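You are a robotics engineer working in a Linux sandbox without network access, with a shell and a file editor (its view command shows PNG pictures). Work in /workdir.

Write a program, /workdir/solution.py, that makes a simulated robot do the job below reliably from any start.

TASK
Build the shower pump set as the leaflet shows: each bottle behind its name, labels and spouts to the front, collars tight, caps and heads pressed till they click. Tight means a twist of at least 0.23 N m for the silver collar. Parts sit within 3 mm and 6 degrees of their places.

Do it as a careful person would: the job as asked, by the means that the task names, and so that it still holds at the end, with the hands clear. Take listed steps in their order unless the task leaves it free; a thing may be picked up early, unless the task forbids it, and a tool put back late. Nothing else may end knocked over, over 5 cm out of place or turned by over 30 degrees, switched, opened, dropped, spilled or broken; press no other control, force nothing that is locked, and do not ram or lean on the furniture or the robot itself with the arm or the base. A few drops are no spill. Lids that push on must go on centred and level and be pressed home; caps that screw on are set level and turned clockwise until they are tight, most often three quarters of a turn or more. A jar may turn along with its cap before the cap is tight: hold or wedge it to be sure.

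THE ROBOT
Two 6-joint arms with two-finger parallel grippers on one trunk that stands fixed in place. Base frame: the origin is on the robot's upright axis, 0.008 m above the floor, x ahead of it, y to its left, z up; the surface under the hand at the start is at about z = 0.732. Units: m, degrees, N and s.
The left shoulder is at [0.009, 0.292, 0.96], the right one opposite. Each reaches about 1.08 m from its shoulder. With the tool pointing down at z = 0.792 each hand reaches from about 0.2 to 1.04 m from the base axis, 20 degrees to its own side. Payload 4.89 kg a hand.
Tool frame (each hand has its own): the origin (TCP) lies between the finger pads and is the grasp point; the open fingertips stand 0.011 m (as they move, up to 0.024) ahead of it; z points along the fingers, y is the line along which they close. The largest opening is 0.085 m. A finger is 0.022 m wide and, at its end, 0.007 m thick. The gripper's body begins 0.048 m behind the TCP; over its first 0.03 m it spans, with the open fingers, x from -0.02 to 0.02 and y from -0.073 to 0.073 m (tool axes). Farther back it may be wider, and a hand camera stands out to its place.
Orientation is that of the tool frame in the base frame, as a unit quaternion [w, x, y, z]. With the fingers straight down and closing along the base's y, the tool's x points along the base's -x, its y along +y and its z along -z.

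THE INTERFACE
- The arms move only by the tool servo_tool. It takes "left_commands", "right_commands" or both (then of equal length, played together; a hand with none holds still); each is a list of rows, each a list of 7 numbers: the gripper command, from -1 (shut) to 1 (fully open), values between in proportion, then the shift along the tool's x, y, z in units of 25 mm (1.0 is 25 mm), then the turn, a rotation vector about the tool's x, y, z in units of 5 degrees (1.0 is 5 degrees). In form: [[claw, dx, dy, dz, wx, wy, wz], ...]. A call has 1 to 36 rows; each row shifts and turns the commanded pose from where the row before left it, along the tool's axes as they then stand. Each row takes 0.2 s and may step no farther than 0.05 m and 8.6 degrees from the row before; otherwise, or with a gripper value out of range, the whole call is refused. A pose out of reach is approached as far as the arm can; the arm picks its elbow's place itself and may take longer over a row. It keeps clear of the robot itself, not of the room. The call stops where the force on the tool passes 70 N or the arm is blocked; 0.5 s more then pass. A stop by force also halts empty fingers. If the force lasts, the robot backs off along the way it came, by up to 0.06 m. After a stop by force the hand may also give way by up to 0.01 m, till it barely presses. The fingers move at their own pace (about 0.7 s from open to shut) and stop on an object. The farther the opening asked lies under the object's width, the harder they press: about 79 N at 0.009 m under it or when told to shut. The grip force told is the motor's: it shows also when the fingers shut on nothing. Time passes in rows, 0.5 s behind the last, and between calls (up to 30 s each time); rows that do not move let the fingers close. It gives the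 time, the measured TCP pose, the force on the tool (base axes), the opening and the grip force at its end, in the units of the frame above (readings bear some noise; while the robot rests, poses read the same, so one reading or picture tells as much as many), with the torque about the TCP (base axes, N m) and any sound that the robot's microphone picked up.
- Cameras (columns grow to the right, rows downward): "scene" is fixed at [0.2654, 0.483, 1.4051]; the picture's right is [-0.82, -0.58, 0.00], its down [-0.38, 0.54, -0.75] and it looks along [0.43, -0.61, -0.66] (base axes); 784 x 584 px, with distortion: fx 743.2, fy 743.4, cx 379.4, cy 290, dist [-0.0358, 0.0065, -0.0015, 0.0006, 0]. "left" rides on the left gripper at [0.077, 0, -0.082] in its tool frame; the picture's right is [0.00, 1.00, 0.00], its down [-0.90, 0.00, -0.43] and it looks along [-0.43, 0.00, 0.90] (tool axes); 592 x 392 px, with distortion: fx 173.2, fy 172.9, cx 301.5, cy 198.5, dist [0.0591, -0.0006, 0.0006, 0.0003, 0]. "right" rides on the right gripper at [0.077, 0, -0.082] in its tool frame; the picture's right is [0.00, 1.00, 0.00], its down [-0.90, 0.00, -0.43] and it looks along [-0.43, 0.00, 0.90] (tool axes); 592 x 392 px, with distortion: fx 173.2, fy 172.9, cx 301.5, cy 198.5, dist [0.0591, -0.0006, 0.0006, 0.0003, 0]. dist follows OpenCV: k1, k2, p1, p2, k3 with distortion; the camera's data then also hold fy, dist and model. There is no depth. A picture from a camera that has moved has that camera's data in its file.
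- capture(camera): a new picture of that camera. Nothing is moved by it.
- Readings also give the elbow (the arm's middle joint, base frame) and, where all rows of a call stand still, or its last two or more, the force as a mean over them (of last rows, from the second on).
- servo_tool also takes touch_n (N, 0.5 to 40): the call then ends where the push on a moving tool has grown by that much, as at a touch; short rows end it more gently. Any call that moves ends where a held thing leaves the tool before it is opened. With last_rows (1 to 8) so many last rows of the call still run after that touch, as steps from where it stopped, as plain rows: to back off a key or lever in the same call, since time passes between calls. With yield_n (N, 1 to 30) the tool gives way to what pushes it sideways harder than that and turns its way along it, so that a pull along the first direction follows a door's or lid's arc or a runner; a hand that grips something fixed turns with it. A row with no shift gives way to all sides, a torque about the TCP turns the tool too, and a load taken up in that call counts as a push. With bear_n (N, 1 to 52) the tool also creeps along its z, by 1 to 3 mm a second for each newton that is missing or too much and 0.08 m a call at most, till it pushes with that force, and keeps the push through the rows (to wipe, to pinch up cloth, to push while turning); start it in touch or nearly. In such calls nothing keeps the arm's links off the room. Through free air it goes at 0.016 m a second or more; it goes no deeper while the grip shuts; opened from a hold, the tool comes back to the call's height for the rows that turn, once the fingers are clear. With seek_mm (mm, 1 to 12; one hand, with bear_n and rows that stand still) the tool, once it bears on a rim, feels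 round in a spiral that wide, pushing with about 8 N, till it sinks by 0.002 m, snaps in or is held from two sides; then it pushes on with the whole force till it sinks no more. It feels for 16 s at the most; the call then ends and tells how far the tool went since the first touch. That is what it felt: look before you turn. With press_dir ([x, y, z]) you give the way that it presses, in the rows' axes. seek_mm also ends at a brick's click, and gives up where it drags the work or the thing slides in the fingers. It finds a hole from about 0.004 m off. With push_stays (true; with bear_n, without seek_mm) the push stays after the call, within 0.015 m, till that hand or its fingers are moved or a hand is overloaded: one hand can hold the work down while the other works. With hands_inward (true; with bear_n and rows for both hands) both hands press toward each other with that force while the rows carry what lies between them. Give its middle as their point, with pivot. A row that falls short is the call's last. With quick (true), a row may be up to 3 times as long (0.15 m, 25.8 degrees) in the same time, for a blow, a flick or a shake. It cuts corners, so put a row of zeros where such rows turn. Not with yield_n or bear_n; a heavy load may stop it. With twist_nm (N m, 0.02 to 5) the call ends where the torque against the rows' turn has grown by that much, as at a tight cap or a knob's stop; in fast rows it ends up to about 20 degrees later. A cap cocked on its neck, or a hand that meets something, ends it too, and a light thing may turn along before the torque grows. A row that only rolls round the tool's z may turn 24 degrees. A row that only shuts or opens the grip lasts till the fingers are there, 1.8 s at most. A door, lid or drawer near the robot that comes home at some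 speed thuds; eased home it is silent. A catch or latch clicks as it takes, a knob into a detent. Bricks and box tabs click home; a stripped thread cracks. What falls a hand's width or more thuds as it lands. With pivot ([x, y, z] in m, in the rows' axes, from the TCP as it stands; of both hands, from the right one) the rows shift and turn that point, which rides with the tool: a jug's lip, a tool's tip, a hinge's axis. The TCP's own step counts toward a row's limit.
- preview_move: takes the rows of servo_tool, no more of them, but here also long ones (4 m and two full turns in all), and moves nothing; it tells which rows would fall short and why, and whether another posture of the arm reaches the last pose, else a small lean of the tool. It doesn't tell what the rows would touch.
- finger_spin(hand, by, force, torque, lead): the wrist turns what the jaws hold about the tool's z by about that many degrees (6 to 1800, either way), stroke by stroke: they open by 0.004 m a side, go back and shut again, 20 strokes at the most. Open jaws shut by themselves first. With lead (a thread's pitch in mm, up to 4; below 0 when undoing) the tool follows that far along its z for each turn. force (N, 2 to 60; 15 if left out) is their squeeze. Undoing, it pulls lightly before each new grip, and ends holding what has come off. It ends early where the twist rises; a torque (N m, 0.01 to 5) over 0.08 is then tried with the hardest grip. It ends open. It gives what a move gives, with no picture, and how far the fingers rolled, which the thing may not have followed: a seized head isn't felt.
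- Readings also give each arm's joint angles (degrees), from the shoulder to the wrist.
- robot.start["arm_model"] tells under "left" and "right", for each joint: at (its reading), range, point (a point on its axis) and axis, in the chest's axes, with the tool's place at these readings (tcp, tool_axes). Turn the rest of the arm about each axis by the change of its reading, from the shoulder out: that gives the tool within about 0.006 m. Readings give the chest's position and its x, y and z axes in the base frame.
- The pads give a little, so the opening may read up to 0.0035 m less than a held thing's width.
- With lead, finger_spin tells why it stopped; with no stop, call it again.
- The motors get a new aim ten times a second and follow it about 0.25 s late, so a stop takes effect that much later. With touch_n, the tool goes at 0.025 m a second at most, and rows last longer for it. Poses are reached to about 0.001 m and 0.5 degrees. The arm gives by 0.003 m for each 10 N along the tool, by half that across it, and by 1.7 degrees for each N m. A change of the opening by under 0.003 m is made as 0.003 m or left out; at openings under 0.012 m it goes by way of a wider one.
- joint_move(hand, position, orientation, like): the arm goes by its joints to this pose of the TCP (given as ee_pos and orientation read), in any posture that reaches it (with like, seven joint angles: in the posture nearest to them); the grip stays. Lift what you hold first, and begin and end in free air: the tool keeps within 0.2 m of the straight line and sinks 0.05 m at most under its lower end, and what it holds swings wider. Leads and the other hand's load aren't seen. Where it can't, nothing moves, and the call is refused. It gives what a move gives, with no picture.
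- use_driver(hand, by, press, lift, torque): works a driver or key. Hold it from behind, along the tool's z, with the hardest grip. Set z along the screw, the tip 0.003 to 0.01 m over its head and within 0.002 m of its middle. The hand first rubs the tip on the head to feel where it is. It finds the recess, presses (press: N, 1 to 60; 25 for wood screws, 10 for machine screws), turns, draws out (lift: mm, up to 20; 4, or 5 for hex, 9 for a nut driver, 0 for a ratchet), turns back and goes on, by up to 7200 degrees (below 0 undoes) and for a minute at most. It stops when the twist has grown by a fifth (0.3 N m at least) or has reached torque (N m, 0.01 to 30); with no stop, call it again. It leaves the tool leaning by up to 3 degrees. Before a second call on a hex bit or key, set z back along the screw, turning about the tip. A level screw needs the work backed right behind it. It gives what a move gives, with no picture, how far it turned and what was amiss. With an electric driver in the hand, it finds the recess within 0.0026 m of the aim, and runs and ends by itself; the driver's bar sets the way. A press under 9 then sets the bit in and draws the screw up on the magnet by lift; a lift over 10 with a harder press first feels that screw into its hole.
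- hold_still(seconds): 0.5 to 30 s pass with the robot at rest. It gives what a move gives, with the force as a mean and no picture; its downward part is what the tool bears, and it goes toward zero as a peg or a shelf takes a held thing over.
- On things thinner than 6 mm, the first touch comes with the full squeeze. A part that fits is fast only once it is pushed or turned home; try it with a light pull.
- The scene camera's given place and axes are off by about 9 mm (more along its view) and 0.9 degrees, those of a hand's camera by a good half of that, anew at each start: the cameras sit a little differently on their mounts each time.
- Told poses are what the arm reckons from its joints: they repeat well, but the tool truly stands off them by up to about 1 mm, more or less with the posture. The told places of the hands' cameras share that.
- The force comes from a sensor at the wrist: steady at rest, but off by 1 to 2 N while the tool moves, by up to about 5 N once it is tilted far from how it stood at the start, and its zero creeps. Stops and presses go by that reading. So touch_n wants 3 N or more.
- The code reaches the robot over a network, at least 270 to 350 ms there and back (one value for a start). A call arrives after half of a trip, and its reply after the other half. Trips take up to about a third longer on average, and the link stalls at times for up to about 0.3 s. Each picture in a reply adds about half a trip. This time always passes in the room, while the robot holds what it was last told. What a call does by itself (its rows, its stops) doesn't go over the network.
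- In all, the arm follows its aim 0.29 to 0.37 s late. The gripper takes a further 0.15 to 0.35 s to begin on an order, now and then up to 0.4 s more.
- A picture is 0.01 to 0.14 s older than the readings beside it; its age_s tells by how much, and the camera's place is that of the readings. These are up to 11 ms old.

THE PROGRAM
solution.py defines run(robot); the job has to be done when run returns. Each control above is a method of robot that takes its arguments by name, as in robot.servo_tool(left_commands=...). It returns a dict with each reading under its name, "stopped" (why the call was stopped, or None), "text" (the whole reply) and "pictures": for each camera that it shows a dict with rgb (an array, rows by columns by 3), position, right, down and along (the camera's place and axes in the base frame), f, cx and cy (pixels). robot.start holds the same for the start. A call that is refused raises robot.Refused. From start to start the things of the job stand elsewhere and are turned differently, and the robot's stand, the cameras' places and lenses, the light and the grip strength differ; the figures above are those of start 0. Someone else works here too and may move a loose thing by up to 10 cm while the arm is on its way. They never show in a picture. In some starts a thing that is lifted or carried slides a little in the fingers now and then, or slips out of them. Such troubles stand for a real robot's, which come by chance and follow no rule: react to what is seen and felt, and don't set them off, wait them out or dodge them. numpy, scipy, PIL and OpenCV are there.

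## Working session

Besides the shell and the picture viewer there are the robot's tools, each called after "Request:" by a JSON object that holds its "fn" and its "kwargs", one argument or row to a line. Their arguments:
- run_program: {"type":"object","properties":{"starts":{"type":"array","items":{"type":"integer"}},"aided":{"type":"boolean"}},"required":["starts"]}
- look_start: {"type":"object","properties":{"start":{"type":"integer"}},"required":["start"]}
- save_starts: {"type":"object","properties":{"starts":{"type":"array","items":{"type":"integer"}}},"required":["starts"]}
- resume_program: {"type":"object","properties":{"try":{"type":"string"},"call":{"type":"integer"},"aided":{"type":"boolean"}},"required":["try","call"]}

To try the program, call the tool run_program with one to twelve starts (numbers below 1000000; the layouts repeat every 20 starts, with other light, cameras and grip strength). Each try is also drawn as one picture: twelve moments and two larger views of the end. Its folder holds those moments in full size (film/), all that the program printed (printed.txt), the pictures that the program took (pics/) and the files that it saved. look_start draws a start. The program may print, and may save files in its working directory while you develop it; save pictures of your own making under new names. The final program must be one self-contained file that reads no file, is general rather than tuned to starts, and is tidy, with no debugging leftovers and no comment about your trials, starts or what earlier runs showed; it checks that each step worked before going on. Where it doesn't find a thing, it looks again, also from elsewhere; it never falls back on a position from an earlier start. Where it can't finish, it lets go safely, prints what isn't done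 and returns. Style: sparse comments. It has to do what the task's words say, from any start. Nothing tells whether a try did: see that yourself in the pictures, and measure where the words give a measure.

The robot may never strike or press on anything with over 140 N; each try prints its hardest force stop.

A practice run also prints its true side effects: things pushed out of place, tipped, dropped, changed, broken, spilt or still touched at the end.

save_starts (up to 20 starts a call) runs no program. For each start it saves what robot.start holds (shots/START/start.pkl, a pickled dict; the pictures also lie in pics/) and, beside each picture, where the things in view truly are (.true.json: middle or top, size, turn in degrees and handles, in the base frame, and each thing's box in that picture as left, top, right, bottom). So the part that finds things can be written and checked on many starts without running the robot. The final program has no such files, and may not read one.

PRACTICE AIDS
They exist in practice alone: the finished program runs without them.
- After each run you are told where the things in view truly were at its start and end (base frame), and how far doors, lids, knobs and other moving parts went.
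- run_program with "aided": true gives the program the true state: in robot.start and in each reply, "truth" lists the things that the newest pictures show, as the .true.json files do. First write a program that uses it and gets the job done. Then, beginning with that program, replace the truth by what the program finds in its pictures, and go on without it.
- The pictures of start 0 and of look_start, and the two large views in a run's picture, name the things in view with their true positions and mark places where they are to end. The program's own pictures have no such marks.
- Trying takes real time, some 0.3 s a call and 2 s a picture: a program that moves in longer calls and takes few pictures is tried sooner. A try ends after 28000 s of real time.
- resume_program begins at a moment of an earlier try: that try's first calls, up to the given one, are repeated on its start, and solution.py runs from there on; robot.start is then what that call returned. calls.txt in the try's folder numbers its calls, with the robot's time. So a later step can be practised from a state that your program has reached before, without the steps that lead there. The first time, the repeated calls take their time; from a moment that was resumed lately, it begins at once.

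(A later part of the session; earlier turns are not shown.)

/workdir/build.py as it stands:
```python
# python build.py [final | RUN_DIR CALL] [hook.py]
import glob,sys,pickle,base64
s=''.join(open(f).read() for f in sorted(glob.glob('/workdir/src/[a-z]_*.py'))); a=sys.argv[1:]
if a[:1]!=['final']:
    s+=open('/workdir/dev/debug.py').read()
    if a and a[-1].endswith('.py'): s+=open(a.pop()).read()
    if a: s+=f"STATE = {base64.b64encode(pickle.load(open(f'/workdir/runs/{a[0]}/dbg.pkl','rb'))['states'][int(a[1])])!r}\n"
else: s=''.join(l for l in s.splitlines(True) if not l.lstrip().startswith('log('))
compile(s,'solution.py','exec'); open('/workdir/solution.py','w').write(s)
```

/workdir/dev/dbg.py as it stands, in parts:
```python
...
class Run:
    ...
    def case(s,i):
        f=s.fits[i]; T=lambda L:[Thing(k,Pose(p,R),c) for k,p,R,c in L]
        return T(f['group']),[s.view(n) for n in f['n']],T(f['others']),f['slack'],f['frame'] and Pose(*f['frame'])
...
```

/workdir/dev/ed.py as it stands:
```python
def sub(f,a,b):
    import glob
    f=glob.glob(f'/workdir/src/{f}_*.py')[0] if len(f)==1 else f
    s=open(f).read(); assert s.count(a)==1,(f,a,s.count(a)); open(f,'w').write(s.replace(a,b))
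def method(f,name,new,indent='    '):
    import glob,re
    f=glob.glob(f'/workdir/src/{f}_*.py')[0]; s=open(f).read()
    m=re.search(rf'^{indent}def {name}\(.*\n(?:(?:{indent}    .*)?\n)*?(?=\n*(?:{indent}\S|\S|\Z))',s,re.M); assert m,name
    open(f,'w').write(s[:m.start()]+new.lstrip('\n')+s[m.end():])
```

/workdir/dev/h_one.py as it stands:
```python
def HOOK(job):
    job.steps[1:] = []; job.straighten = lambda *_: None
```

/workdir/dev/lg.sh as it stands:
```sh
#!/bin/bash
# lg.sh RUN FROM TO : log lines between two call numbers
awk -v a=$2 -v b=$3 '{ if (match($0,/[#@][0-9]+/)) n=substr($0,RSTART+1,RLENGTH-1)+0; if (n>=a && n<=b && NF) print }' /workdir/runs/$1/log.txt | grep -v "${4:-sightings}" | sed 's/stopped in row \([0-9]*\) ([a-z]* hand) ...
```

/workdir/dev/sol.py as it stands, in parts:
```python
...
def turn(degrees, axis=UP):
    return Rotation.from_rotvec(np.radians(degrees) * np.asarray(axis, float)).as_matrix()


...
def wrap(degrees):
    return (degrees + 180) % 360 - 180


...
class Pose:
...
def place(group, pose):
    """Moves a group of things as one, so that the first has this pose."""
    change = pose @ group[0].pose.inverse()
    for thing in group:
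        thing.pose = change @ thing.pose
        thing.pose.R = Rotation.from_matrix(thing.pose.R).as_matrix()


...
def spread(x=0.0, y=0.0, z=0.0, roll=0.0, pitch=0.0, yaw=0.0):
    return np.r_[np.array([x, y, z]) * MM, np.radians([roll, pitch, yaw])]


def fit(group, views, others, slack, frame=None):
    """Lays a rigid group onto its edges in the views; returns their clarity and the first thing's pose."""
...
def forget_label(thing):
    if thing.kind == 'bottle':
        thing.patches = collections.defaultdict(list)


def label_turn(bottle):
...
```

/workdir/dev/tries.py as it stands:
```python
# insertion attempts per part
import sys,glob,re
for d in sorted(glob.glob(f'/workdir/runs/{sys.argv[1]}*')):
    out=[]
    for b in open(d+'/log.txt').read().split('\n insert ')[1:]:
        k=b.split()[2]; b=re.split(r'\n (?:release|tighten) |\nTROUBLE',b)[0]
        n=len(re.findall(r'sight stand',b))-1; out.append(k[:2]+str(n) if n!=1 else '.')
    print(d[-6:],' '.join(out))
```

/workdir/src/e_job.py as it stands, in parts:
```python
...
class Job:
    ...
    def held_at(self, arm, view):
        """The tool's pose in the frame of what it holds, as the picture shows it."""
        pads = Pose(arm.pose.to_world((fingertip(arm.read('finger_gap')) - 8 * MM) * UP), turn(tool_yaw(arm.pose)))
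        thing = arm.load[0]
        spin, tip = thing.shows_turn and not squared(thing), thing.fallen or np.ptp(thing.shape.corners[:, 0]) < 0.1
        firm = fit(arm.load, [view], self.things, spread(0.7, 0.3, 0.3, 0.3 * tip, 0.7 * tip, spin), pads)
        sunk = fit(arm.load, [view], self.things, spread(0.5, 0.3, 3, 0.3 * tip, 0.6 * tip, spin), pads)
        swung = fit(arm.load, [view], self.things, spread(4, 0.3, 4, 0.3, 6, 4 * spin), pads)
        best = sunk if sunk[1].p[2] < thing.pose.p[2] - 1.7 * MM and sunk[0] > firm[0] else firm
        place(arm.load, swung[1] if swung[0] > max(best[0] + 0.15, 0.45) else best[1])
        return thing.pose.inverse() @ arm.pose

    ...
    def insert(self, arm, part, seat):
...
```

Request:
{"fn": "resume_program", "kwargs": {
  "try": "041_start152",
  "call": 54
}}

```text
start 152: the program ran to its end; ended at 402 s after 127 calls; force stops 0; side effects: none; picture: runs/047_start152/film.png
truly, at the start (base frame, m): pump stand middle [0.766, -0.197, 0.802], turned 75.0 degrees; black drip tray middle [0.554, -0.218, 0.745], turned 53.0 degrees; drip grate middle [0.422, -0.416, 0.748], turned 41.0 degrees; shampoo refill bottle middle [0.85, 0.079, 0.796], turned -102.0 degrees; white pump middle [0.762, -0.417, 0.823], turned -111.0 degrees; conditioner refill bottle middle [0.743, -0.015, 0.796], turned -119.0 degrees; white pump middle [0.746, -0.457, 0.823], turned -111.0 degrees; body wash refill bottle middle [0.779, 0.076, 0.796], turned -104.0 degrees; white pump middle [0.73, -0.498, 0.823], turned -111.0 degrees; bamboo top plate middle [0.513, 0.166, 0.742], turned -109.0 degrees; silver collar middle [0.665, -0.048, 0.745], turned -62.0 degrees; black pump head middle [0.565,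 -0.344, 0.747], turned -82.0 degrees; silver collar middle [0.657, 0.028, 0.745], turned -98.0 degrees; black pump head middle [0.645, -0.387, 0.747], turned -93.0 degrees; silver collar middle [0.65, 0.132, 0.745], turned 14.0 degrees; black pump head middle [0.615, -0.474, 0.747], turned -81.0 degrees
truly, at the end (base frame, m): pump stand middle [0.516, -0.159, 0.802], turned 75.0 degrees; black drip tray middle [0.549, -0.168, 0.759], turned 75.0 degrees; drip grate middle [0.549, -0.168, 0.766], turned -105.0 degrees; shampoo refill bottle middle [0.469, -0.209, 0.81], turned 75.0 degrees; white pump middle [0.762, -0.417, 0.823], turned -111.0 degrees; conditioner refill bottle middle [0.743, -0.015, 0.796], turned -119.0 degrees; white pump middle [0.746, -0.457, 0.823], turned -111.0 degrees; body wash refill bottle middle [0.779, 0.076, 0.796], turned -104.0 degrees; white pump middle [0.73, -0.498, 0.823], turned -111.0 degrees; bamboo top plate middle [0.513, 0.166, 0.742], turned -109.0 degrees; silver collar middle [0.665, -0.048, 0.745], turned -62.0 degrees; black pump head middle [0.565, -0.344, 0.747], turned -82.0 degrees; silver collar middle [0.657, 0.028, 0.745], turned -98.0 degrees; black pump head middle [0.645, -0.387, 0.747], turned -93.0 degrees; silver collar middle [0.65, 0.132, 0.745], turned 14.0 degrees; black pump head middle [0.615, -0.474, 0.747], turned -81.0 degrees
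@102 ('bottle', 0) Trying again: the bottle does not go into its seat.
```

```bash
cd /workdir && python dev/tries.py 046; python dev/tries.py 047
```

```text
art154 .
art152 bo13 .
```

```bash
cd /workdir && dev/lg.sh 047_start152 0 127 "sightings\|align\| go n" | awk '/held_at/{c++; if (c%3!=1) next} {print}' | cut -c1-125; cat dev/dbg.py
```

```text
== install @0 bottle 0
relocate @0 stand 764.7 -196.7 737.1 y75 t0
pick @0 right stand 764.7 -196.7 737.1 y75 t0 [0.0 5.3 47.9 y-0 t180]
#1 t159 r travel n36 g17 -> 765.4 -196.9 906.6 y-57.5 F 0.1 0.4 -0.9 T 0.0 gap 17.0/0  
#2 t162 r travel n10 g17 -> 759.7 -195.1 906.7 y-104.5 F -0.1 0.4 -0.2 T 0.0 gap 17.0/0  
fit0 @3 track stand 0.81 d 0.7 1.2 0.0 r -0.0 -0.0 0.0
#5 t169 r feel n8 g17 -> 760.9 -196.4 785.5 y-104.5 F -0.3 0.1 -0.1 T 0.0 gap 17.0/0  
fit1 @6 track stand 0.75 d -0.4 -0.4 0.0 r 0.0 0.0 -0.0
#7 t171 r grip n1 g0 -> 760.6 -196.3 785.5 y-104.5 F -1.3 0.2 -0.3 T -0.01 gap 6.8/46  
set_down @7 right [515.0 -160.0 736.8 y75 t0]
#8 t177 r travel n21 g0 -> 509.9 -159.0 805.0 y-104.5 F 0.3 0.7 -10.6 T 0.01 gap 6.8/47  
fit2 @9 held_at stand 0.72 d 0.5 -0.4 0.0 r -0.0 -0.0 -0.0
#11 t180 r feel n2 g0 -> 511.1 -158.5 792.9 y-104.5 F 0.1 0.5 -10.7 T 0.01 gap 6.8/47  
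#12 t182 r feel n6 g0 -> 510.3 -158.6 785.5 y-104.5 F -0.2 0.1 -10.3 T 0.01 gap 6.8/47 STOP6 touch
release @12 right
#13 t184 r grip n1 g15 -> 510.2 -158.6 785.5 y-104.5 F 0.3 0.4 0.1 T 0.01 gap 14.3/0  
fit5 @15 track stand 0.81 d -0.1 0.4 0.0 r 0.0 0.0 0.0
read_label @15 bottle 850.6 78.7 736.8 y78 t0
pick @15 left bottle 850.6 78.7 736.8 y78 t0 [0.0 0.0 125.4 y90 t180]
#16 t194 r park n28 g15 -> 379.9 -620.3 1080.4 y-0.1 F -0.2 0.3 -0.1 T 0.0 gap 14.3/0  
#17 t203 l travel n36 g33 -> 701.4 251.2 906.2 y-7.9 F 0.1 0.0 0.0 T 0.01 gap 33.2/0  
#18 t205 l travel n8 g33 -> 851.6 78.8 906.5 y-11.5 F 0.2 0.5 -0.5 T 0.02 gap 33.2/0  
fit6 @19 track bottle 0.61 d 1.0 0.1 0.0 r 0.0 0.0 -1.1
#21 t210 l feel n8 g33 -> 851.5 79.1 862.9 y-13.1 F 0.4 -0.1 0.3 T 0.03 gap 33.2/0  
fit7 @22 track bottle 0.54 d -0.0 -0.1 -0.0 r 0.0 0.0 -0.2
fit8 @22 track bottle 0.54 d -0.0 -0.1 0.0 r 0.0 0.0 -0.2
#23 t212 l grip n1 g18 -> 851.5 79.0 861.8 y-13.1 F -0.1 -0.1 -0.3 T 0.04 gap 22.9/23  
insert @23 left bottle 851.7 79.0 736.8 y77 t0 [-59.5 32.6 13.4 y180 t0]
#24 t221 l travel n36 g18 -> 540.4 -158.3 991.6 y-161.4 F 0.7 0.2 -0.4 T 0.02 gap 22.9/22  
#25 t224 l travel n10 g18 -> 471.0 -211.1 991.5 y165.6 F 0.3 0.3 -0.5 T 0.02 gap 22.9/22  
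fit13 @26 track stand 0.77 d -0.0 -0.8 0.0 r -0.0 -0.0 0.0
fit14 @26 held_at bottle 0.54 d 0.2 -0.5 -0.4 r -0.6 -0.0 3.1
fit17 @26 sight stand 0.77 d -0.0 0.3 1.3 r 0.0 -0.1 -0.0
#28 t230 l feel n15 g18 -> 469.1 -210.1 908.3 y162.5 F 0.0 -0.6 -0.2 T 0.03 gap 22.9/22  
fit18 @29 held_at bottle 0.52 d 0.4 -0.0 -0.2 r -0.2 0.1 1.7
fit21 @29 sight stand 0.76 d -0.1 -0.1 1.1 r 0.1 -0.1 0.0
#34 t238 l feel n14 g18 -> 470.4 -209.6 897.8 y160.7 F -0.1 0.3 0.5 T 0.02 gap 22.9/21 STOP6 touch
fit22 @36 held_at bottle 0.51 d 0.4 0.1 -0.2 r 0.1 -0.3 1.2
fit25 @36 sight stand 0.77 d -0.0 0.1 1.1 r 0.1 -0.1 -0.0
#39 t245 l feel n15 g18 -> 469.9 -208.1 895.9 y159.2 F 0.2 0.3 1.0 T 0.01 gap 22.9/22 STOP8 touch
fit26 @41 held_at bottle 0.50 d -0.0 -0.1 -0.2 r 0.0 -0.2 1.0
fit29 @41 sight stand 0.76 d 0.1 -0.1 1.2 r 0.1 -0.1 0.0
#43 t251 l feel n15 g18 -> 470.7 -209.5 896.6 y158.1 F -0.4 1.0 -0.2 T 0.01 gap 22.3/21 STOP8 touch
fit30 @45 held_at bottle 0.50 d 0.1 0.1 -0.1 r 0.0 0.0 0.3
fit33 @45 sight stand 0.76 d -0.1 -0.1 1.2 r 0.1 -0.1 0.0
#48 t258 l feel n14 g18 -> 469.4 -209.6 897.7 y158.1 F 0.1 0.4 -0.5 T 0.03 gap 22.3/21 STOP7 touch
fit34 @50 held_at bottle 0.50 d -0.2 0.3 -0.0 r 0.1 -0.5 0.6
fit37 @50 sight stand 0.76 d 0.1 -0.1 1.1 r 0.1 -0.2 -0.0
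#53 t265 l feel n14 g18 -> 470.2 -209.9 897.3 y159.7 F 0.1 0.3 -0.2 T 0.02 gap 22.3/21 STOP6 touch
fit38 @55 held_at bottle 0.51 d 0.3 -0.0 -0.1 r -0.0 -0.1 0.8
fit41 @55 sight stand 0.76 d -0.1 0.1 1.4 r 0.1 -0.1 -0.0
#57 t271 l feel n15 g18 -> 470.1 -209.6 895.3 y154.2 F 0.3 0.0 0.0 T 0.03 gap 22.3/22 STOP8 touch
fit42 @59 held_at bottle 0.52 d 0.0 0.0 0.1 r -0.0 -0.2 0.4
fit45 @59 sight stand 0.76 d -0.1 -0.1 1.2 r 0.1 -0.1 0.0
#63 t279 l feel n14 g18 -> 469.7 -207.8 894.8 y156.3 F 1.0 0.9 -0.4 T -0.01 gap 22.3/21 STOP8 touch
fit46 @65 held_at bottle 0.49 d -0.3 -0.1 -0.1 r 0.1 0.1 0.5
fit49 @65 sight stand 0.77 d -0.0 -0.0 1.4 r 0.1 -0.1 -0.0
#70 t289 l feel n14 g18 -> 471.2 -209.1 896.2 y155.3 F -0.5 0.0 0.2 T 0.0 gap 22.3/21 STOP7 touch
fit50 @72 held_at bottle 0.48 d 0.2 0.1 0.0 r 0.0 -0.4 -0.0
fit53 @72 sight stand 0.76 d -0.1 0.1 1.3 r 0.1 -0.1 0.0
#76 t297 l feel n14 g18 -> 471.0 -210.1 896.7 y155.8 F 0.0 0.6 -0.1 T 0.0 gap 22.3/20 STOP7 touch
fit54 @78 held_at bottle 0.50 d -0.2 0.0 -0.1 r -0.1 0.2 0.4
fit57 @78 sight stand 0.76 d 0.1 -0.1 1.2 r 0.1 -0.1 -0.0
#81 t304 l feel n14 g18 -> 469.5 -208.5 895.0 y155.3 F 0.9 1.3 0.4 T -0.01 gap 22.3/21 STOP7 touch
fit58 @83 held_at bottle 0.50 d 0.1 -0.0 -0.1 r -0.1 -0.3 0.4
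fit61 @83 sight stand 0.76 d -0.1 -0.1 1.3 r 0.1 -0.2 0.0
#87 t312 l feel n14 g18 -> 471.8 -210.3 897.0 y154.8 F 0.0 0.2 0.3 T 0.0 gap 22.3/21 STOP6 touch
fit62 @89 held_at bottle 0.50 d 0.3 -0.1 0.1 r 0.1 0.1 -0.2
fit65 @89 sight stand 0.76 d -0.1 -0.2 1.2 r 0.1 -0.1 -0.0
#94 t322 l feel n14 g18 -> 469.5 -209.2 895.7 y154.9 F 0.5 0.7 -0.3 T 0.03 gap 22.3/20 STOP7 touch
fit66 @96 held_at bottle 0.50 d -0.2 0.2 -0.0 r 0.2 -0.1 -0.2
fit69 @96 sight stand 0.76 d 0.1 0.3 1.3 r 0.2 -0.1 -0.0
#101 t331 l feel n14 g18 -> 471.7 -207.1 896.4 y155.6 F -0.4 -0.1 0.9 T 0.0 gap 22.3/21 STOP7 touch
TROUBLE ('bottle', 0) the bottle does not go into its seat
set_down @102 left [851.6 78.6 736.8 y77 t0]
#103 t342 l travel n36 g18 -> 815.5 51.2 1000.1 y-40.4 F -0.2 0.1 -0.1 T 0.0 gap 22.3/21  
#104 t347 l travel n19 g18 -> 851.5 77.8 881.0 y-23.1 F -0.2 0.0 0.0 T 0.03 gap 22.3/21  
fit70 @105 held_at bottle 0.60 d -0.1 -0.1 -0.2 r 0.3 0.0 0.5
#107 t351 l feel n2 g18 -> 850.4 78.6 871.1 y-23.5 F 0.3 -0.2 0.2 T 0.02 gap 22.3/21  
#108 t353 l feel n6 g18 -> 851.0 79.4 861.8 y-23.5 F 0.0 0.7 0.7 T 0.02 gap 22.3/21 STOP6 touch
release @108 left
#109 t355 l grip n1 g31 -> 851.0 79.5 861.8 y-23.5 F 0.1 0.4 0.4 T 0.02 gap 30.7/0  
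== install @110 bottle 0
read_label @110 bottle 851.6 78.6 736.8 y77 t0
pick @110 left bottle 851.6 78.6 736.8 y77 t0 [0.0 0.0 125.4 y135 t180]
#111 t361 l travel n14 g33 -> 851.1 78.7 906.8 y32.2 F 0.3 -0.3 -0.1 T 0.01 gap 33.5/0  
fit73 @112 track bottle 0.67 d 0.1 1.9 0.0 r -0.0 -0.0 1.0
#114 t366 l feel n8 g33 -> 850.5 80.8 862.6 y33.1 F -0.3 0.7 0.3 T 0.01 gap 33.5/0  
fit74 @115 track bottle 0.55 d -0.0 0.2 -0.0 r 0.0 0.0 0.7
fit75 @115 track bottle 0.55 d -0.0 0.2 -0.0 r 0.0 0.0 0.9
#116 t368 l grip n1 g18 -> 850.5 80.8 862.5 y33.1 F -0.4 0.5 0.2 T 0.02 gap 22.3/18  
insert @116 left bottle 850.3 80.7 736.8 y79 t0 [-59.5 32.6 13.4 y180 t0]
#117 t377 l travel n36 g18 -> 516.3 -172.8 991.9 y-127.4 F 0.7 0.3 0.2 T 0.02 gap 22.3/19  
#118 t380 l travel n8 g18 -> 468.6 -208.9 992.0 y-150.2 F 0.9 0.1 -0.2 T 0.02 gap 22.3/18  
fit80 @119 track stand 0.83 d -0.4 0.4 0.0 r -0.0 0.0 -0.0
fit81 @119 held_at bottle 0.66 d 0.7 0.1 0.2 r 0.0 0.2 0.0
fit84 @119 sight stand 0.83 d -0.0 0.0 1.3 r -0.2 -0.0 -0.0
#121 t386 l feel n15 g18 -> 469.7 -209.3 908.8 y-150.2 F 0.0 0.4 -0.2 T 0.03 gap 22.3/18  
fit85 @122 held_at bottle 0.62 d -0.4 -0.0 -0.1 r 0.1 0.0 -0.2
fit88 @122 sight stand 0.78 d 0.2 -0.3 0.6 r -0.2 -0.0 -0.0
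#123 t390 l feel n15 g18 -> 470.2 -209.6 876.2 y-150.2 F 0.2 0.8 0.2 T 0.01 gap 22.3/18 STOP15 touch
release @123 left
#124 t392 l grip n1 g31 -> 470.2 -209.6 876.2 y-150.7 F -0.2 0.3 -0.3 T 0.01 gap 30.7/0  
inspect @125 left bottle 469.3 -209.5 750.6 y-105 t0 [-59.5 32.6 13.4 y180 t0]
fit89 @126 sight stand 0.78 d -0.1 0.0 0.7 r -0.2 -0.0 0.0
fit90 @126 <genexpr> bottle 0.54 d -0.1 0.3 -0.2 r 0.2 0.0 -0.7
OFF bottle -0.6 -0.7 0.0 -0.8
read_label @126 bottle 469.6 -209.7 750.9 y-105 t0
#127 t402 l park n32 g31 -> 376.8 619.5 1078.3 y0.1 F 0.0 0.4 0.1 T 0.0 gap 30.7/0  
cpu 10
# python dev/dbg.py RUN fit-ids...   (before/after overlays)
from load import *
class Run:
    def __init__(s,name): s.d=pickle.load(open(f'/workdir/runs/{name}/dbg.pkl','rb')); s.fits=s.d['fits']; s.V={}
    def view(s,n):
        if n not in s.V:
            m=next(v for v in s.d['views'] if v['n']==n); v=View.__new__(View)
            v.rgb=cv2.imdecode(m['png'],1); v.mount=m['mount']; v.tool=Pose(*m['tool']); v.gap=m['gap']; v.told=Pose(*m['told']); v.focal,v.centre,v.dist=m['focal'],m['centre'],m['dist']; v.hand=m['hand']; v.n=n; s.V[n]=v
        return s.V[n]
    def case(s,i):
        f=s.fits[i]; T=lambda L:[Thing(k,Pose(p,R),c) for k,p,R,c in L]
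        return T(f['group']),[s.view(n) for n in f['n']],T(f['others']),f['slack'],f['frame'] and Pose(*f['frame'])
    def show(s,i,r=None,size=420):
        g,V,o,_,fr=s.case(i); place(g,Pose(*s.fits[i]['pose'])); v=V[-1]
        if r is None: r=42 if g[0].kind in('cap','collar','head') else 70 if g[0].kind in('pump','bottle') else 210
        return overlay(v,g,size//(2*r),(g[0].to_world(g[0].shape.middle*(g[0].kind!='pump')),r),o+g)
if __name__=='__main__':
    R=Run(sys.argv[1]); I=[a.split(':') for a in sys.argv[2:]]
    mont([R.show(*map(int,i)) for i in I],min(4,len(I)),'/workdir/pics/m.png',labels=[f"{i[0]} {R.fits[int(i[0])]['who']} {R.fits[int(i[0])]['shown']:.2f}" for i in I])
def crop(R,n,p,r,size=260):
    v=R.view(n); x,y=v.project(np.array(p)*MM); return cv2.resize(cv2.getRectSubPix(v.rgb,(2*r,2*r),(float(x),float(y))),(size,size),interpolation=cv2.INTER_CUBIC)
def state(R,n):
    d=pickle.loads(R.d['states'][max(k for k in R.d['states'] if k<=n)]); T=[Thing(k,Pose(p,Q),c) for k,p,Q,c,_ in d['things']]
    for t,x in zip(T,d['things']): t.fallen=t.pose.tilt>30
    V=[R.view(v['n']) for v in R.d['views'][:12]]; T0=[Thing(k,Pose(p,Q),c) for k,p,Q,c,_ in pickle.loads(next(iter(R.d['states'].values())))['things']]
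    for t,u in zip(T,T0): t.colour=colour_of(u,V,T0)
    d['first']=V,T0
    return T,[T[i] for i in d['built']],d
```

```bash
cd /workdir && python dev/dbg.py 047_start152 6:70 7:70 14:70 38:70 && sed -n 1,222p src/b_vision.py
```

```text
def fingertip(gap):
    """How far the fingertips stand ahead of the TCP."""
    return -0.03315 + np.sqrt(0.05715 ** 2 - (gap / 2 - 0.0058) ** 2)


def hand_boxes(gap):
    """The hand as boxes (x0, x1, y0, y1, z0, z1) in tool axes, each mirrored in y."""
    pad, tip = gap / 2 / MM, fingertip(gap) / MM
    elbow = 62 + pad / 4
    boxes = [(-11.5, 11.5, pad, pad + 7.5, tip - 38, tip), (-7.5, 7.5, pad + 7, pad + 14, tip - 38, tip - 6),
             (-16, 16, pad - 2, pad + 24, -48, tip - 38), (-19.5, 19.5, pad - 8, pad + 13, -55, tip - 42),
             (-11, 11, 0, 44, -107, -48), (-14, 14, 20, (pad + 28 + elbow) / 2, -60, tip - 54),
             (-14, 14, 20, elbow + 1, -97, -52), (-19.5, 19.5, 0, 44, -107, -48), (-39, 39, 0, 39, -200, -107),
             (-57, -30, 0, 25, -125, -86), (39, 105, 0, 15, -130, -78), (-65, 65, 0, 65, -300, -182)]
    return np.array(boxes) * MM


# Seeing

class View:
    """A hand camera's picture. `mount` corrects the told camera pose and is shared by that camera's views."""

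    def __init__(self, picture, mount, tool, gap):
        self.rgb, self.mount, self.tool, self.gap = np.asarray(picture['rgb']), mount, tool, gap
        u, _, vt = np.linalg.svd(np.array([picture['right'], picture['down'], picture['along']]).T)
        self.told = Pose(picture['position'], u @ vt)
        self.focal = np.array([picture['f'], picture.get('fy', picture['f'])])
        self.centre = np.array([picture['cx'], picture['cy']]) - 0.5
        self.dist = np.array(picture.get('dist', np.zeros(5)), float)

    @property
    def camera(self):
        return self.told.nudged(self.mount)

    def project(self, points):
        q = self.camera.to_local(points)
        depth = np.maximum(q[..., 2], 1e-4)
        x, y = q[..., 0] / depth, q[..., 1] / depth
        r2 = x * x + y * y
        k1, k2, p1, p2, k3 = self.dist
        grow = r2 * (k1 + r2 * (k2 + r2 * k3))
        bend = np.stack([x * grow + 2 * p1 * x * y + p2 * (r2 + 2 * x * x),
                         y * grow + 2 * p2 * x * y + p1 * (r2 + 2 * y * y)], -1)
        return (np.stack([x, y], -1) + bend * (r2 < 7)[..., None]) * self.focal + self.centre

    def open_area(self):
        """1 where the hand doesn't block the picture."""
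        mask = np.zeros(self.rgb.shape[:2], np.uint8)
        mask[2:-2, 2:-2] = 1
        for box, side in itertools.product(hand_boxes(self.gap)[:7], (1, -1)):
            inner = box[2] and max(box[2], min(self.gap / 2, 13 * MM))
            corners = np.array(list(itertools.product(box[0:2], (inner * side, box[3] * side), box[4:6])))
            pixels = np.clip(self.project(self.tool.to_world(corners)), -3000, 3000)
            cv2.fillConvexPoly(mask, cv2.convexHull(pixels.round().astype(np.int32)), 0)
        return cv2.erode(mask, np.ones((5, 5), np.uint8)).astype(np.float32)

    def slopes(self):
        smooth = cv2.GaussianBlur(self.rgb.astype(np.float32), (0, 0), 0.6)
        return [cv2.Scharr(smooth, -1, dx, 1 - dx, scale=1 / 32) for dx in (1, 0)]


def sample(image, pixels):
    return cv2.remap(image, pixels.astype(np.float32), None, cv2.INTER_LINEAR)


class Match:
    """Edge points of a model in one view, and the picture's edges along each point's normal."""
    OFFSETS = np.arange(-12, 12.1, 0.5)

    def __init__(self, view, points, steps):
        self.points, self.pull, self.weight = points, np.zeros((0, 3)), np.zeros(0)
        self.peaks, self.trust, self.hits = np.zeros((0, 5)), np.zeros((0, 5)), np.zeros(0)
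        if not len(points):
            return
        pixels = view.project(points)
        rates = np.stack([view.project(points + 1e-5 * axis) - pixels for axis in np.eye(3)], 1) / 1e-5
        along = np.einsum('nk,nkj->nj', steps, rates)
        normal = unit(along[:, ::-1] * [1, -1])
        self.pull = np.einsum('nkj,nj->nk', rates, normal)
        self.weight = np.minimum(norm(along, axis=1) / 4, 1)
        spots = pixels[:, None] + self.OFFSETS[:, None] * normal[:, None]
        gx, gy = (sum(sample(slope, spots + k * along[:, None]) for k in (-0.35, 0, 0.35)) / 3 for slope in view.slopes)
        nx, ny = normal.T[:, :, None, None]
        across, aside = norm(gx * nx + gy * ny, axis=2), norm(gx * ny - gy * nx, axis=2)
        before, here, after = across[:, :-2], across[:, 1:-1], across[:, 2:]
        strength = np.maximum(here - 1.5 * aside[:, 1:-1], 0) * (here > before) * (here >= after)
        skew = (after - before) / np.maximum(2 * here - before - after, 1e-6)
        offsets = self.OFFSETS[1:-1] + 0.25 * np.clip(skew, -1, 1)
        best = np.argsort(-strength, axis=1)[:, :5]
        self.peaks, strength = np.take_along_axis(offsets, best, 1), np.take_along_axis(strength, best, 1)
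        clear = strength ** 2 / (strength ** 2 + 25)
        self.trust = clear * np.sqrt(strength / (strength[:, :1] + 1e-6))
        rival = np.minimum(*((strength * (side * self.peaks < 1.5)).max(1, keepdims=True) for side in (1, -1)))
        standing = clear * np.sqrt(np.minimum(strength / (rival + 1e-6), 1))
        self.hits = self.weight * (standing * np.exp(-0.5 * self.peaks ** 2)).max(1)

    def rates(self, frame):
        """Pixels moved along each normal for each unit of a twist in that frame."""
        return np.c_[self.pull @ frame.R, np.cross(self.points - frame.p, self.pull) @ frame.R]


def visible(points, thing, view, others):
    shown, eye = sample(view.open_area, view.project(points)[None])[0] > 0.99, view.camera.p
    for other in others:
        if shown.any() and (thing.kind, other.kind) != ('grate', 'tray'):
            shown[shown] = ~other.hides(points[shown], eye, -0.3 * MM if other is thing else MM)
    return shown


def match(thing, view, others):
    points, steps = thing.edges(view.camera.p)
    shown = visible(points, thing, view, {thing, *others})
    return Match(view, points[shown], steps[shown])


def clarity(matches):
    """The share of the edge points that lie on edges."""
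    return sum(m.hits.sum() for m in matches) / max(sum(m.weight.sum() for m in matches), 10)


def settle(matches, rates, so_far, search):
    """The step, in units of the prior's spread, that best lays the edge points on edges."""
    peaks, trust, weight = (np.concatenate([getattr(m, key) for m in matches]) for key in ('peaks', 'trust', 'weight'))

    def closeness(step, blur):
        return trust * np.exp(-0.5 * ((peaks - (rates @ step)[:, None]) / blur) ** 2)

    def merit(step, blur):
        return weight @ closeness(step, blur).max(1) - (0.3 + 0.01 * weight.sum()) * ((so_far + step) ** 2).sum()

    def descend(step):
        for blur in (2, 1.6, 1.3, 1, 0.8, 0.7, 0.6, 0.6)[0 if search else 3:]:
            share = closeness(step, blur)
            share *= (weight / (share.sum(1) + 0.1))[:, None]
            step = solve(rates.T * share.sum(1) @ rates + 0.5 * np.eye(len(step)),
                         rates.T @ (share * peaks).sum(1) - 0.5 * so_far)
        return step

    guesses = np.random.default_rng(0).normal(size=(search, len(so_far)))
    starts = [0 * so_far] + sorted(guesses, key=lambda step: -merit(step, 1.5))[:4]
    return max(map(descend, starts), key=lambda step: merit(step, 0.8))


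def spread(x=0.0, y=0.0, z=0.0, roll=0.0, pitch=0.0, yaw=0.0):
    return np.r_[np.array([x, y, z]) * MM, np.radians([roll, pitch, yaw])]


def fit(group, views, others, slack, frame=None):
    """Lays a rigid group onto its edges in the views; returns their clarity and the first thing's pose."""
    others, group = [thing for thing in others if thing not in group], [copy.copy(thing) for thing in group]
    frame, total = frame or group[0].pose, np.zeros(6)
    for search in (200, 0):
        matches = [match(thing, view, others + group) for thing in group for view in views]
        if sum(m.weight.sum() for m in matches) < 3:
            return 0.0, group[0].pose
        step = settle(matches, np.vstack([m.rates(frame) for m in matches]) * slack, total, search)
        total += step
        place(group, frame.nudged(step * slack) @ frame.inverse() @ group[0].pose)
        frame = frame.nudged(step * slack)
    return clarity(matches), group[0].pose


HAND_OUTLINE = MM * np.array([
    [(4, 42.6, 11.1), (-8, 42.6, 10.9)], [(-10.9, 42.5, 6), (-11.1, 42.5, -22)],
    [(6.5, 66.1, -32.6), (6.5, 61.9, -31)], [(12.2, 73.1, -40.7), (12.1, 71.4, -55.1)],
    [(9.7, 14, -48), (9.7, 8.3, -48)], [(9.7, 6, -48.5), (9.7, 1.2, -49.8)]])


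def fit_mount(views, slack):
    """Corrects a camera's mount until the open hand's outline lies where its pictures show it."""
    view = copy.copy(views[0])
    vars(view).pop('slopes', None)
    told = [v.tool.inverse() @ v.told for v in views]
    view.told = Pose(np.mean([t.p for t in told], 0), Rotation.from_matrix([t.R for t in told]).mean().as_matrix())
    view.rgb = np.mean([v.rgb for v in views], 0)
    lines = np.r_[HAND_OUTLINE, HAND_OUTLINE * [1, -1, 1]]
    points = np.linspace(lines[:, 0], lines[:, 1], 10).reshape(-1, 3)
    steps = np.tile((lines[:, 1] - lines[:, 0]) / 10, (10, 1))
    if not view.mount.any():
        slope = np.hypot(*view.slopes).sum(2) / (view.rgb.sum(2) + 60)
        shifts = np.mgrid[-21:22:1.75, -21:22:1.75, -35:36:1.75].reshape(3, -1).T * MM
        pixels = view.project(points - (shifts @ view.told.R.T)[:, None])
        by_side = np.sqrt(sample(cv2.GaussianBlur(slope, (0, 0), 2), pixels)).reshape(len(shifts), 10, 2, -1).mean(1)
        view.mount[:3] = shifts[(by_side.min(1) @ (2, 2, 1, 1, 0.5, 0.5)).argmax()]
    total = np.zeros(6)
    for search in (1, 0, 0):
        found = Match(view, points, steps)
        found.weight[:] = 10
        step = settle([found], -found.rates(view.camera) * slack, total, search)
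        total += step
        view.mount += step * slack


def calibrate(things, views, table):
    """Fits the things, their common size, the table's height and the camera mounts together; returns that height."""
    mounts = list({id(view.mount): view.mount for view in views}.values())
    slack = np.array([spread(5, 5, yaw=5)] * len(things) + [spread(0.05, 0.05, 0.05, 0.3, 0.3, 0.3)] * len(mounts))
    slack = np.r_[slack.ravel(), 0.03, 0.005]
    for search in (1, 0, 0):
        matches, rates = [], []
        for view, thing in itertools.product(views, things):
            found = match(thing, view, things)
            own, camera = found.rates(thing.pose), -found.rates(view.camera)
            growth = (found.pull * (found.points - [*thing.pose.p[:2], table])).sum(1)
            rates.append(np.column_stack([own * (t is thing) for t in things]
                                         + [camera * (m is view.mount) for m in mounts]
                                         + [growth, found.pull[:, 2]]))
            matches.append(found)
        *twists, growth, rise = settle(matches, np.vstack(rates) * slack, 0 * slack, search) * slack
        twists = np.reshape(twists, (-1, 6))
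        for thing, twist in zip(things, twists):
            thing.pose = thing.pose.nudged(twist).raised(rise + growth * (thing.pose.p[2] - table))
            thing.scale *= 1 + growth
        for mount, twist in zip(mounts, twists[len(things):]):
            mount += twist
        table += rise
    return table
```

View /workdir/pics/m.png

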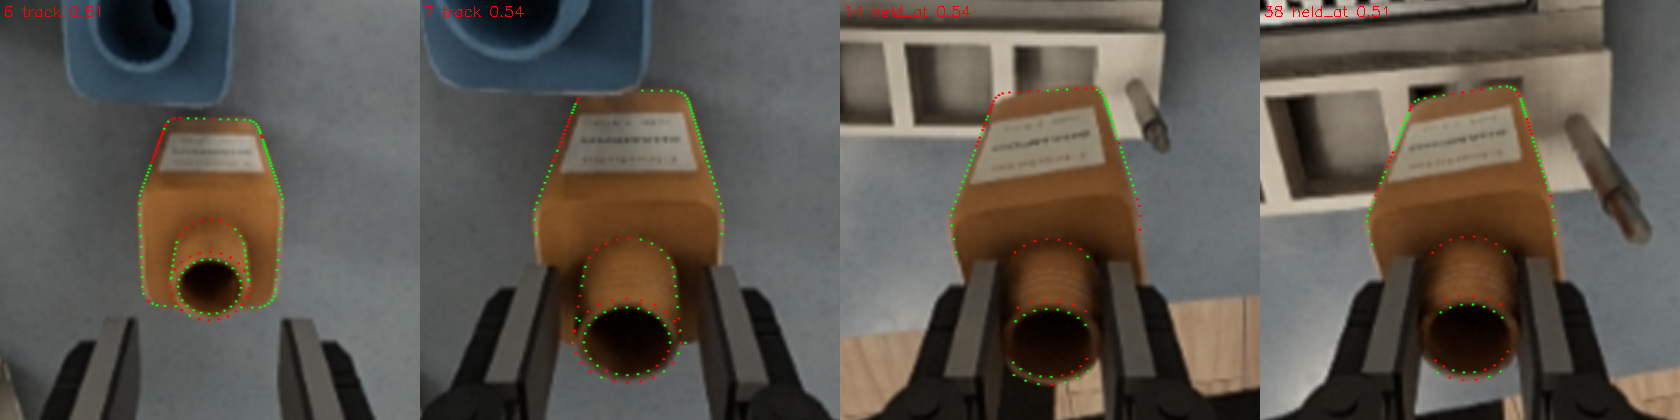

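```bash
cd /workdir && python build.py && cat dev/load.py | head -20 && cat > dev/spin.py <<'EOF'
from dbg import *
import glob,os
for name in sys.argv[1:]:
  for d in sorted(glob.glob(f'/workdir/runs/{name}*')):
    R=Run(os.path.basename(d)); seen=None; prev=None
    for i,f in enumerate(R.fits):
        if f['who']=='track' and f['group'][0][0]=='bottle': seen=0
        if f['who']=='held_at' and f['group'][0][0]=='bottle' and seen is not None and seen<2 and f['n']!=prev:
            seen+=1; prev=f['n']
            g,V,o,sl,fr=R.case(i); p0=g[0].pose
            if p0.tilt>20: continue
            out=[]
            for y in (0,-15,-10,-5,5,10,15):
                g[0].pose=p0@Pose(R=turn(y)); s,p=fit(g,V,o,sl,fr); out.append((s,wrap(p.yaw-p0.yaw)))
            g[0].pose=p0
            w=fit(g,V,o,spread(0.5,0.3,0.3,0.2,0.4,8),fr)
            b=max(out)
            print(d[-3:],i,f'firm {out[0][0]:.2f} {out[0][1]:5.1f} | best {b[0]:.2f} {b[1]:5.1f} | wide {w[0]:.2f} {wrap(w[1].yaw-p0.yaw):5.1f}', '***'*(abs(b[1])>2.5 or abs(wrap(w[1].yaw-p0.yaw))>2.5))
EOF
cd dev && OMP_NUM_THREADS=1 python spin.py 047 041
```

```text
import glob,pickle,sys,types,numpy as np,cv2,time
sys.path.insert(0,'/workdir/dev')
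from mont import mont
src=''.join(open(f).read() for f in sorted(glob.glob('/workdir/src/[a-z]_*.py')))
open('/workdir/dev/sol.py','w').write(src)
import sol
from sol import *
sol.log=lambda *a:None
STARTS=list(range(20,40))
def pics(s): return pickle.load(open(glob.glob(f'/workdir/runs/01[57]_start{s}/pics.pkl')[0],'rb'))
def views(P,mounts=None,gap=.085):
    mounts=mounts or {h:np.zeros(6) for h in SIDES}
    V=[View(p,mounts[p['cam']],Pose(*p['pose']),p.get('gap',gap)) for p in P]
    for v,p in zip(V,P): v.hand=p['cam']
    return V,mounts
KIND={'pump stand':'stand','black drip tray':'tray','drip grate':'grate','white pump':'pump','bamboo top plate':'plate','silver collar':'collar','black pump head':'head','post cap':'cap'}
def true_things(P):
    T=[]
    for p in P:
        for t in p['truth']:Traceback (most recent call last):
  File "/workdir/dev/spin.py", line 18, in <module>
    print(d[-3:],i,f'firm {out[0][0]:.2f} {out[0][1]:5.1f} | best {b[0]:.2f} {b[1]:5.1f} | wide {w[0]:.2f} {wrap(w[1].yaw-p0.yaw):5.1f}', '***'*(abs(b[1])>2.5 or abs(wrap(w[1].yaw-p0.yaw))>2.5))
                                                                                                                                          ~~~~~^^~~~~~~~~~~~~~~~~~~~~~~~~~~~~~~~~~~~~~~~~~~~~~~~~
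TypeError: can't multiply sequence by non-int of type 'numpy.bool'
```

```bash
cd /workdir/dev && sed -i "s/'\*\*\*'\*(/'***'*bool(/" spin.py && OMP_NUM_THREADS=1 python spin.py 047 041 042 028 026 > /tmp/spin.txt; wc -l /tmp/spin.txt; grep -F '***' /tmp/spin.txt; python - <<'EOF'
import numpy as np
r=[l.split() for l in open('/tmp/spin.txt') if '***' not in l]
a=np.array([[float(x[i]) for i in (3,4,7,8,11,12)] for x in r]); print(a.mean(0),a.std(0))
EOF
```

```text
287 /tmp/spin.txt
152 14 firm 0.54   3.1 | best 0.61  10.1 | wide 0.60  10.4 ***
152 18 firm 0.52   1.7 | best 0.53   4.9 | wide 0.54   4.6 ***
148 49 firm 0.56   0.0 | best 0.57  -2.9 | wide 0.56   0.0 ***
148 95 firm 0.60  -0.2 | best 0.61  -8.0 | wide 0.60  -0.3 ***
150 58 firm 0.49  -1.2 | best 0.51  -4.4 | wide 0.52  -3.6 ***
150 81 firm 0.52  -0.5 | best 0.53  -3.9 | wide 0.54  -2.1 ***
151 38 firm 0.64   0.3 | best 0.66   3.9 | wide 0.65   1.0 ***
152 40 firm 0.52   2.3 | best 0.58   9.7 | wide 0.59   9.0 ***
152 44 firm 0.52   1.5 | best 0.53   5.1 | wide 0.53   5.4 ***
152 95 firm 0.51   0.0 | best 0.53  -7.8 | wide 0.51  -0.3 ***
153 61 firm 0.62  -0.1 | best 0.63  -3.3 | wide 0.62  -0.2 ***
154 53 firm 0.60  -0.6 | best 0.64  -4.6 | wide 0.59  -1.8 ***
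154 57 firm 0.53  -0.7 | best 0.57  -4.9 | wide 0.54  -1.5 ***
154 111 firm 0.56   0.4 | best 0.56   4.1 | wide 0.56   0.6 ***
154 115 firm 0.63  -0.1 | best 0.63  -0.1 | wide 0.59  -5.1 ***
155 97 firm 0.65   1.8 | best 0.68   7.9 | wide 0.66   5.4 ***
155 101 firm 0.61   1.1 | best 0.61   3.8 | wide 0.61   2.2 ***
156 52 firm 0.50  -0.2 | best 0.50  -4.0 | wide 0.49  -0.1 ***
157 66 firm 0.60   0.3 | best 0.61   3.8 | wide 0.60   1.1 ***
159 44 firm 0.55  -0.9 | best 0.56  -4.3 | wide 0.56  -2.8 ***
161 68 firm 0.47  -1.0 | best 0.47  -4.4 | wide 0.48  -3.1 ***
161 72 firm 0.50  -0.7 | best 0.51  -8.5 | wide 0.49  -2.0 ***
161 95 firm 0.49  -1.1 | best 0.50  -4.3 | wide 0.50  -2.9 ***
162 45 firm 0.58  -0.6 | best 0.59  -4.7 | wide 0.58  -3.6 ***
163 48 firm 0.11  -0.2 | best 0.32 -13.1 | wide 0.10   0.8 ***
163 65 firm 0.54   0.4 | best 0.55   4.8 | wide 0.55   1.0 ***
163 83 firm 0.60   0.3 | best 0.61  -4.2 | wide 0.60  -0.5 ***
164 96 firm 0.50  -0.7 | best 0.50  -0.7 | wide 0.52  -2.8 ***
165 35 firm 0.59  -0.7 | best 0.59  -0.7 | wide 0.59  -2.7 ***
168 81 firm 0.60   0.8 | best 0.60   4.2 | wide 0.61   2.9 ***
170 75 firm 0.60  -1.0 | best 0.60  -1.0 | wide 0.60  -3.0 ***
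171 38 firm 0.58   0.1 | best 0.59   3.1 | wide 0.58   0.2 ***
171 92 firm 0.35   0.5 | best 0.35   0.5 | wide 0.31   4.2 ***
136 71 firm 0.61   0.1 | best 0.61   3.0 | wide 0.62   0.1 ***
137 63 firm 0.40  -0.1 | best 0.40  -0.1 | wide 0.39   6.6 ***
137 67 firm 0.58   1.0 | best 0.58   1.0 | wide 0.57   3.7 ***
137 94 firm 0.54   0.7 | best 0.55   4.3 | wide 0.55   2.3 ***
138 71 firm 0.65   0.4 | best 0.65   2.8 | wide 0.66   0.8 ***
139 153 firm 0.63   0.3 | best 0.64  -3.4 | wide 0.64   0.7 ***
139 157 firm 0.62  -1.1 | best 0.62  -1.1 | wide 0.62  -2.9 ***
139 180 firm 0.57  -0.4 | best 0.58  -3.4 | wide 0.58  -1.0 ***
139 203 firm 0.56  -0.5 | best 0.57  -3.7 | wide 0.56  -1.7 ***
140 44 firm 0.61   0.1 | best 0.62  -2.5 | wide 0.62   0.2 ***
142 45 firm 0.53  -0.8 | best 0.54  -3.5 | wide 0.55  -2.0 ***
142 86 firm 0.59  -4.3 | best 0.62  -6.0 | wide 0.62  -6.3 ***
142 90 firm 0.61  -1.2 | best 0.62  -3.0 | wide 0.62  -1.9 ***
143 53 firm 0.66   0.9 | best 0.66   3.9 | wide 0.66   2.3 ***
143 57 firm 0.66  -0.5 | best 0.67  -4.0 | wide 0.68  -1.6 ***
143 71 firm 0.60  -0.3 | best 0.60  -0.3 | wide 0.59  -2.5 ***
143 75 firm 0.60  -0.2 | best 0.61  -3.7 | wide 0.59  -1.0 ***
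144 78 firm 0.45   1.1 | best 0.46   4.0 | wide 0.46   2.0 ***
145 68 firm 0.47  -0.5 | best 0.47  -4.2 | wide 0.46  -2.3 ***
146 53 firm 0.64  -1.5 | best 0.66  -4.2 | wide 0.66  -3.3 ***
112 49 firm 0.50   0.2 | best 0.52  -4.4 | wide 0.51   0.6 ***
112 72 firm 0.50   1.3 | best 0.52   4.7 | wide 0.51   4.2 ***
112 107 firm 0.50  -0.7 | best 0.51  -9.0 | wide 0.48  -1.6 ***
113 49 firm 0.51   2.1 | best 0.53   5.4 | wide 0.52   5.0 ***
113 95 firm 0.64   0.3 | best 0.64   2.5 | wide 0.64   0.6 ***
114 40 firm 0.49   0.1 | best 0.51  -3.9 | wide 0.49  -0.9 ***
114 44 firm 0.50   0.0 | best 0.53  -4.5 | wide 0.53   1.5 ***
115 85 firm 0.61  -1.3 | best 0.63  -4.1 | wide 0.62  -3.0 ***
117 39 firm 0.60   0.2 | best 0.61  -3.4 | wide 0.60   0.6 ***
119 47 firm 0.61  -0.8 | best 0.61  -4.4 | wide 0.60  -2.6 ***
119 70 firm 0.38  -0.9 | best 0.40  -5.0 | wide 0.37  -4.3 ***
119 97 firm 0.59  -0.3 | best 0.59  -3.4 | wide 0.58  -0.7 ***
120 89 firm 0.59  -2.7 | best 0.63  -9.5 | wide 0.62  -8.3 ***
121 86 firm 0.46  -0.6 | best 0.47  -3.9 | wide 0.47  -1.6 ***
122 46 firm 0.60  -0.3 | best 0.60  -8.0 | wide 0.59  -0.6 ***
122 69 firm 0.61  -0.8 | best 0.64  -4.8 | wide 0.63  -1.4 ***
123 78 firm 0.51  -1.1 | best 0.51  -4.0 | wide 0.51  -3.0 ***
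123 82 firm 0.50  -0.1 | best 0.50  -3.3 | wide 0.49  -0.7 ***
[ 0.60541667 -0.09351852  0.60592593 -0.1287037   0.60365741 -0.24166667] [0.06850799 0.36101019 0.06854354 0.44075922 0.06880631 0.86496896]
```

```bash
cd /workdir && cat > /tmp/ed4.py <<'EOF'
import sys; sys.path.insert(0,'dev')
from ed import *
sub('e',"""        place(arm.load, swung[1] if""","""        if thing.kind == 'bottle':
            spun = fit(arm.load, [view], self.things, spread(0.5, 0.3, 0.3, 0.2, 0.4, 8), pads)
            best = spun if spun[0] > best[0] + 0.025 else best
        place(arm.load, swung[1] if""")
EOF
python /tmp/ed4.py && python build.py 041_start152 54 dev/h_one.py
```

```text
(no output)
```

Request:
{"fn": "resume_program", "kwargs": {
  "try": "041_start152",
  "call": 54
}}

```text
start 152: the program ran to its end; ended at 251 s after 35 calls; force stops 0; side effects: none; picture: runs/048_start152/film.png
truly, at the start (base frame, m): pump stand middle [0.766, -0.197, 0.802], turned 75.0 degrees; black drip tray middle [0.554, -0.218, 0.745], turned 53.0 degrees; drip grate middle [0.422, -0.416, 0.748], turned 41.0 degrees; shampoo refill bottle middle [0.85, 0.079, 0.796], turned -102.0 degrees; white pump middle [0.762, -0.417, 0.823], turned -111.0 degrees; conditioner refill bottle middle [0.743, -0.015, 0.796], turned -119.0 degrees; white pump middle [0.746, -0.457, 0.823], turned -111.0 degrees; body wash refill bottle middle [0.779, 0.076, 0.796], turned -104.0 degrees; white pump middle [0.73, -0.498, 0.823], turned -111.0 degrees; bamboo top plate middle [0.513, 0.166, 0.742], turned -109.0 degrees; silver collar middle [0.665, -0.048, 0.745], turned -62.0 degrees; black pump head middle [0.565, -0.344, 0.747], turned -82.0 degrees; silver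 collar middle [0.657, 0.028, 0.745], turned -98.0 degrees; black pump head middle [0.645, -0.387, 0.747], turned -93.0 degrees; silver collar middle [0.65, 0.132, 0.745], turned 14.0 degrees; black pump head middle [0.615, -0.474, 0.747], turned -81.0 degrees
truly, at the end (base frame, m): pump stand middle [0.516, -0.159, 0.802], turned 75.0 degrees; black drip tray middle [0.55, -0.168, 0.759], turned 75.0 degrees; drip grate middle [0.549, -0.168, 0.766], turned -105.0 degrees; shampoo refill bottle middle [0.47, -0.209, 0.81], turned 76.0 degrees; white pump middle [0.762, -0.417, 0.823], turned -111.0 degrees; conditioner refill bottle middle [0.743, -0.015, 0.796], turned -119.0 degrees; white pump middle [0.746, -0.457, 0.823], turned -111.0 degrees; body wash refill bottle middle [0.779, 0.076, 0.796], turned -104.0 degrees; white pump middle [0.73, -0.498, 0.823], turned -111.0 degrees; bamboo top plate middle [0.513, 0.166, 0.742], turned -109.0 degrees; silver collar middle [0.665, -0.048, 0.745], turned -62.0 degrees; black pump head middle [0.565, -0.344, 0.747], turned -82.0 degrees; silver collar middle [0.657, 0.028, 0.745], turned -98.0 degrees; black pump head middle [0.645, -0.387, 0.747], turned -93.0 degrees; silver collar middle [0.65, 0.132, 0.745], turned 14.0 degrees; black pump head middle [0.615, -0.474, 0.747], turned -81.0 degrees
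```

```bash
cd /workdir && python dev/tries.py 048; dev/lg.sh 048_start152 23 60 "sightings\|align\| go n" | cut -c1-125 | head -50
```

```text
art152 .
#23 t215 l grip n1 g18 -> 851.8 79.1 862.4 y-13.1 F 0.0 -0.2 0.0 T 0.02 gap 22.9/23  
insert @23 left bottle 851.8 79.1 736.8 y78 t0 [-59.5 32.6 13.4 y180 t0]
#24 t223 l travel n36 g18 -> 539.5 -157.4 992.4 y-162.5 F 0.2 0.3 -0.1 T 0.02 gap 22.9/23  
#25 t226 l travel n9 g18 -> 470.2 -209.9 992.4 y164.3 F 0.3 0.4 -0.1 T 0.01 gap 22.9/23  
fit13 @26 track stand 0.77 d -0.2 -0.6 0.0 r -0.0 0.0 0.1
fit14 @26 held_at bottle 0.60 d 0.1 0.1 -0.3 r 0.1 0.0 -0.4
fit15 @26 held_at bottle 0.61 d 0.6 0.0 -1.0 r 0.1 0.2 -0.6
fit16 @26 held_at bottle 0.62 d 1.3 0.0 -1.7 r 0.1 0.6 -1.4
fit17 @26 held_at bottle 0.60 d 0.1 0.0 -0.3 r 0.0 0.0 -1.3
fit18 @26 sight stand 0.78 d -0.0 0.2 1.3 r -0.0 -0.2 -0.0
#28 t232 l feel n16 g18 -> 469.2 -208.6 909.3 y164.3 F 0.0 -0.1 -0.3 T 0.02 gap 22.9/22  
fit19 @29 held_at bottle 0.55 d 0.1 -0.1 -0.1 r -0.0 0.2 0.2
fit20 @29 held_at bottle 0.57 d 0.6 -0.0 -1.2 r -0.0 0.4 -0.0
fit21 @29 held_at bottle 0.58 d 1.5 0.0 -2.3 r -0.1 0.8 -0.3
fit22 @29 held_at bottle 0.55 d 0.1 -0.1 -0.1 r 0.0 0.2 0.3
fit23 @29 sight stand 0.76 d -0.1 -0.2 1.2 r 0.1 -0.1 0.0
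#30 t237 l feel n15 g18 -> 469.2 -208.7 875.8 y164.3 F 0.2 0.6 0.7 T 0.02 gap 22.9/23 STOP15 touch
release @30 left
#31 t239 l grip n1 g31 -> 469.3 -208.7 875.8 y164.3 F 0.4 -0.2 0.2 T 0.03 gap 31.3/0  
inspect @32 left bottle 469.3 -208.7 749.7 y-105 t0 [-59.5 32.6 13.4 y180 t0]
fit24 @33 sight stand 0.76 d 0.1 -0.1 1.1 r 0.1 -0.1 -0.0
fit25 @33 <genexpr> bottle 0.54 d -0.4 0.2 -0.4 r 0.1 0.1 -0.0
OFF bottle -0.3 -0.3 -0.0 -0.0
read_label @33 bottle 469.6 -209.0 751.3 y-105 t0
#34 t249 l park n36 g31 -> 377.0 620.1 1080.4 y0.3 F -0.2 0.1 -0.1 T 0.02 gap 31.3/0  
#35 t251 l park n2 g31 -> 376.9 620.0 1080.6 y0.3 F 0.0 0.0 0.0 T 0.01 gap 31.3/0  
cpu 6
```

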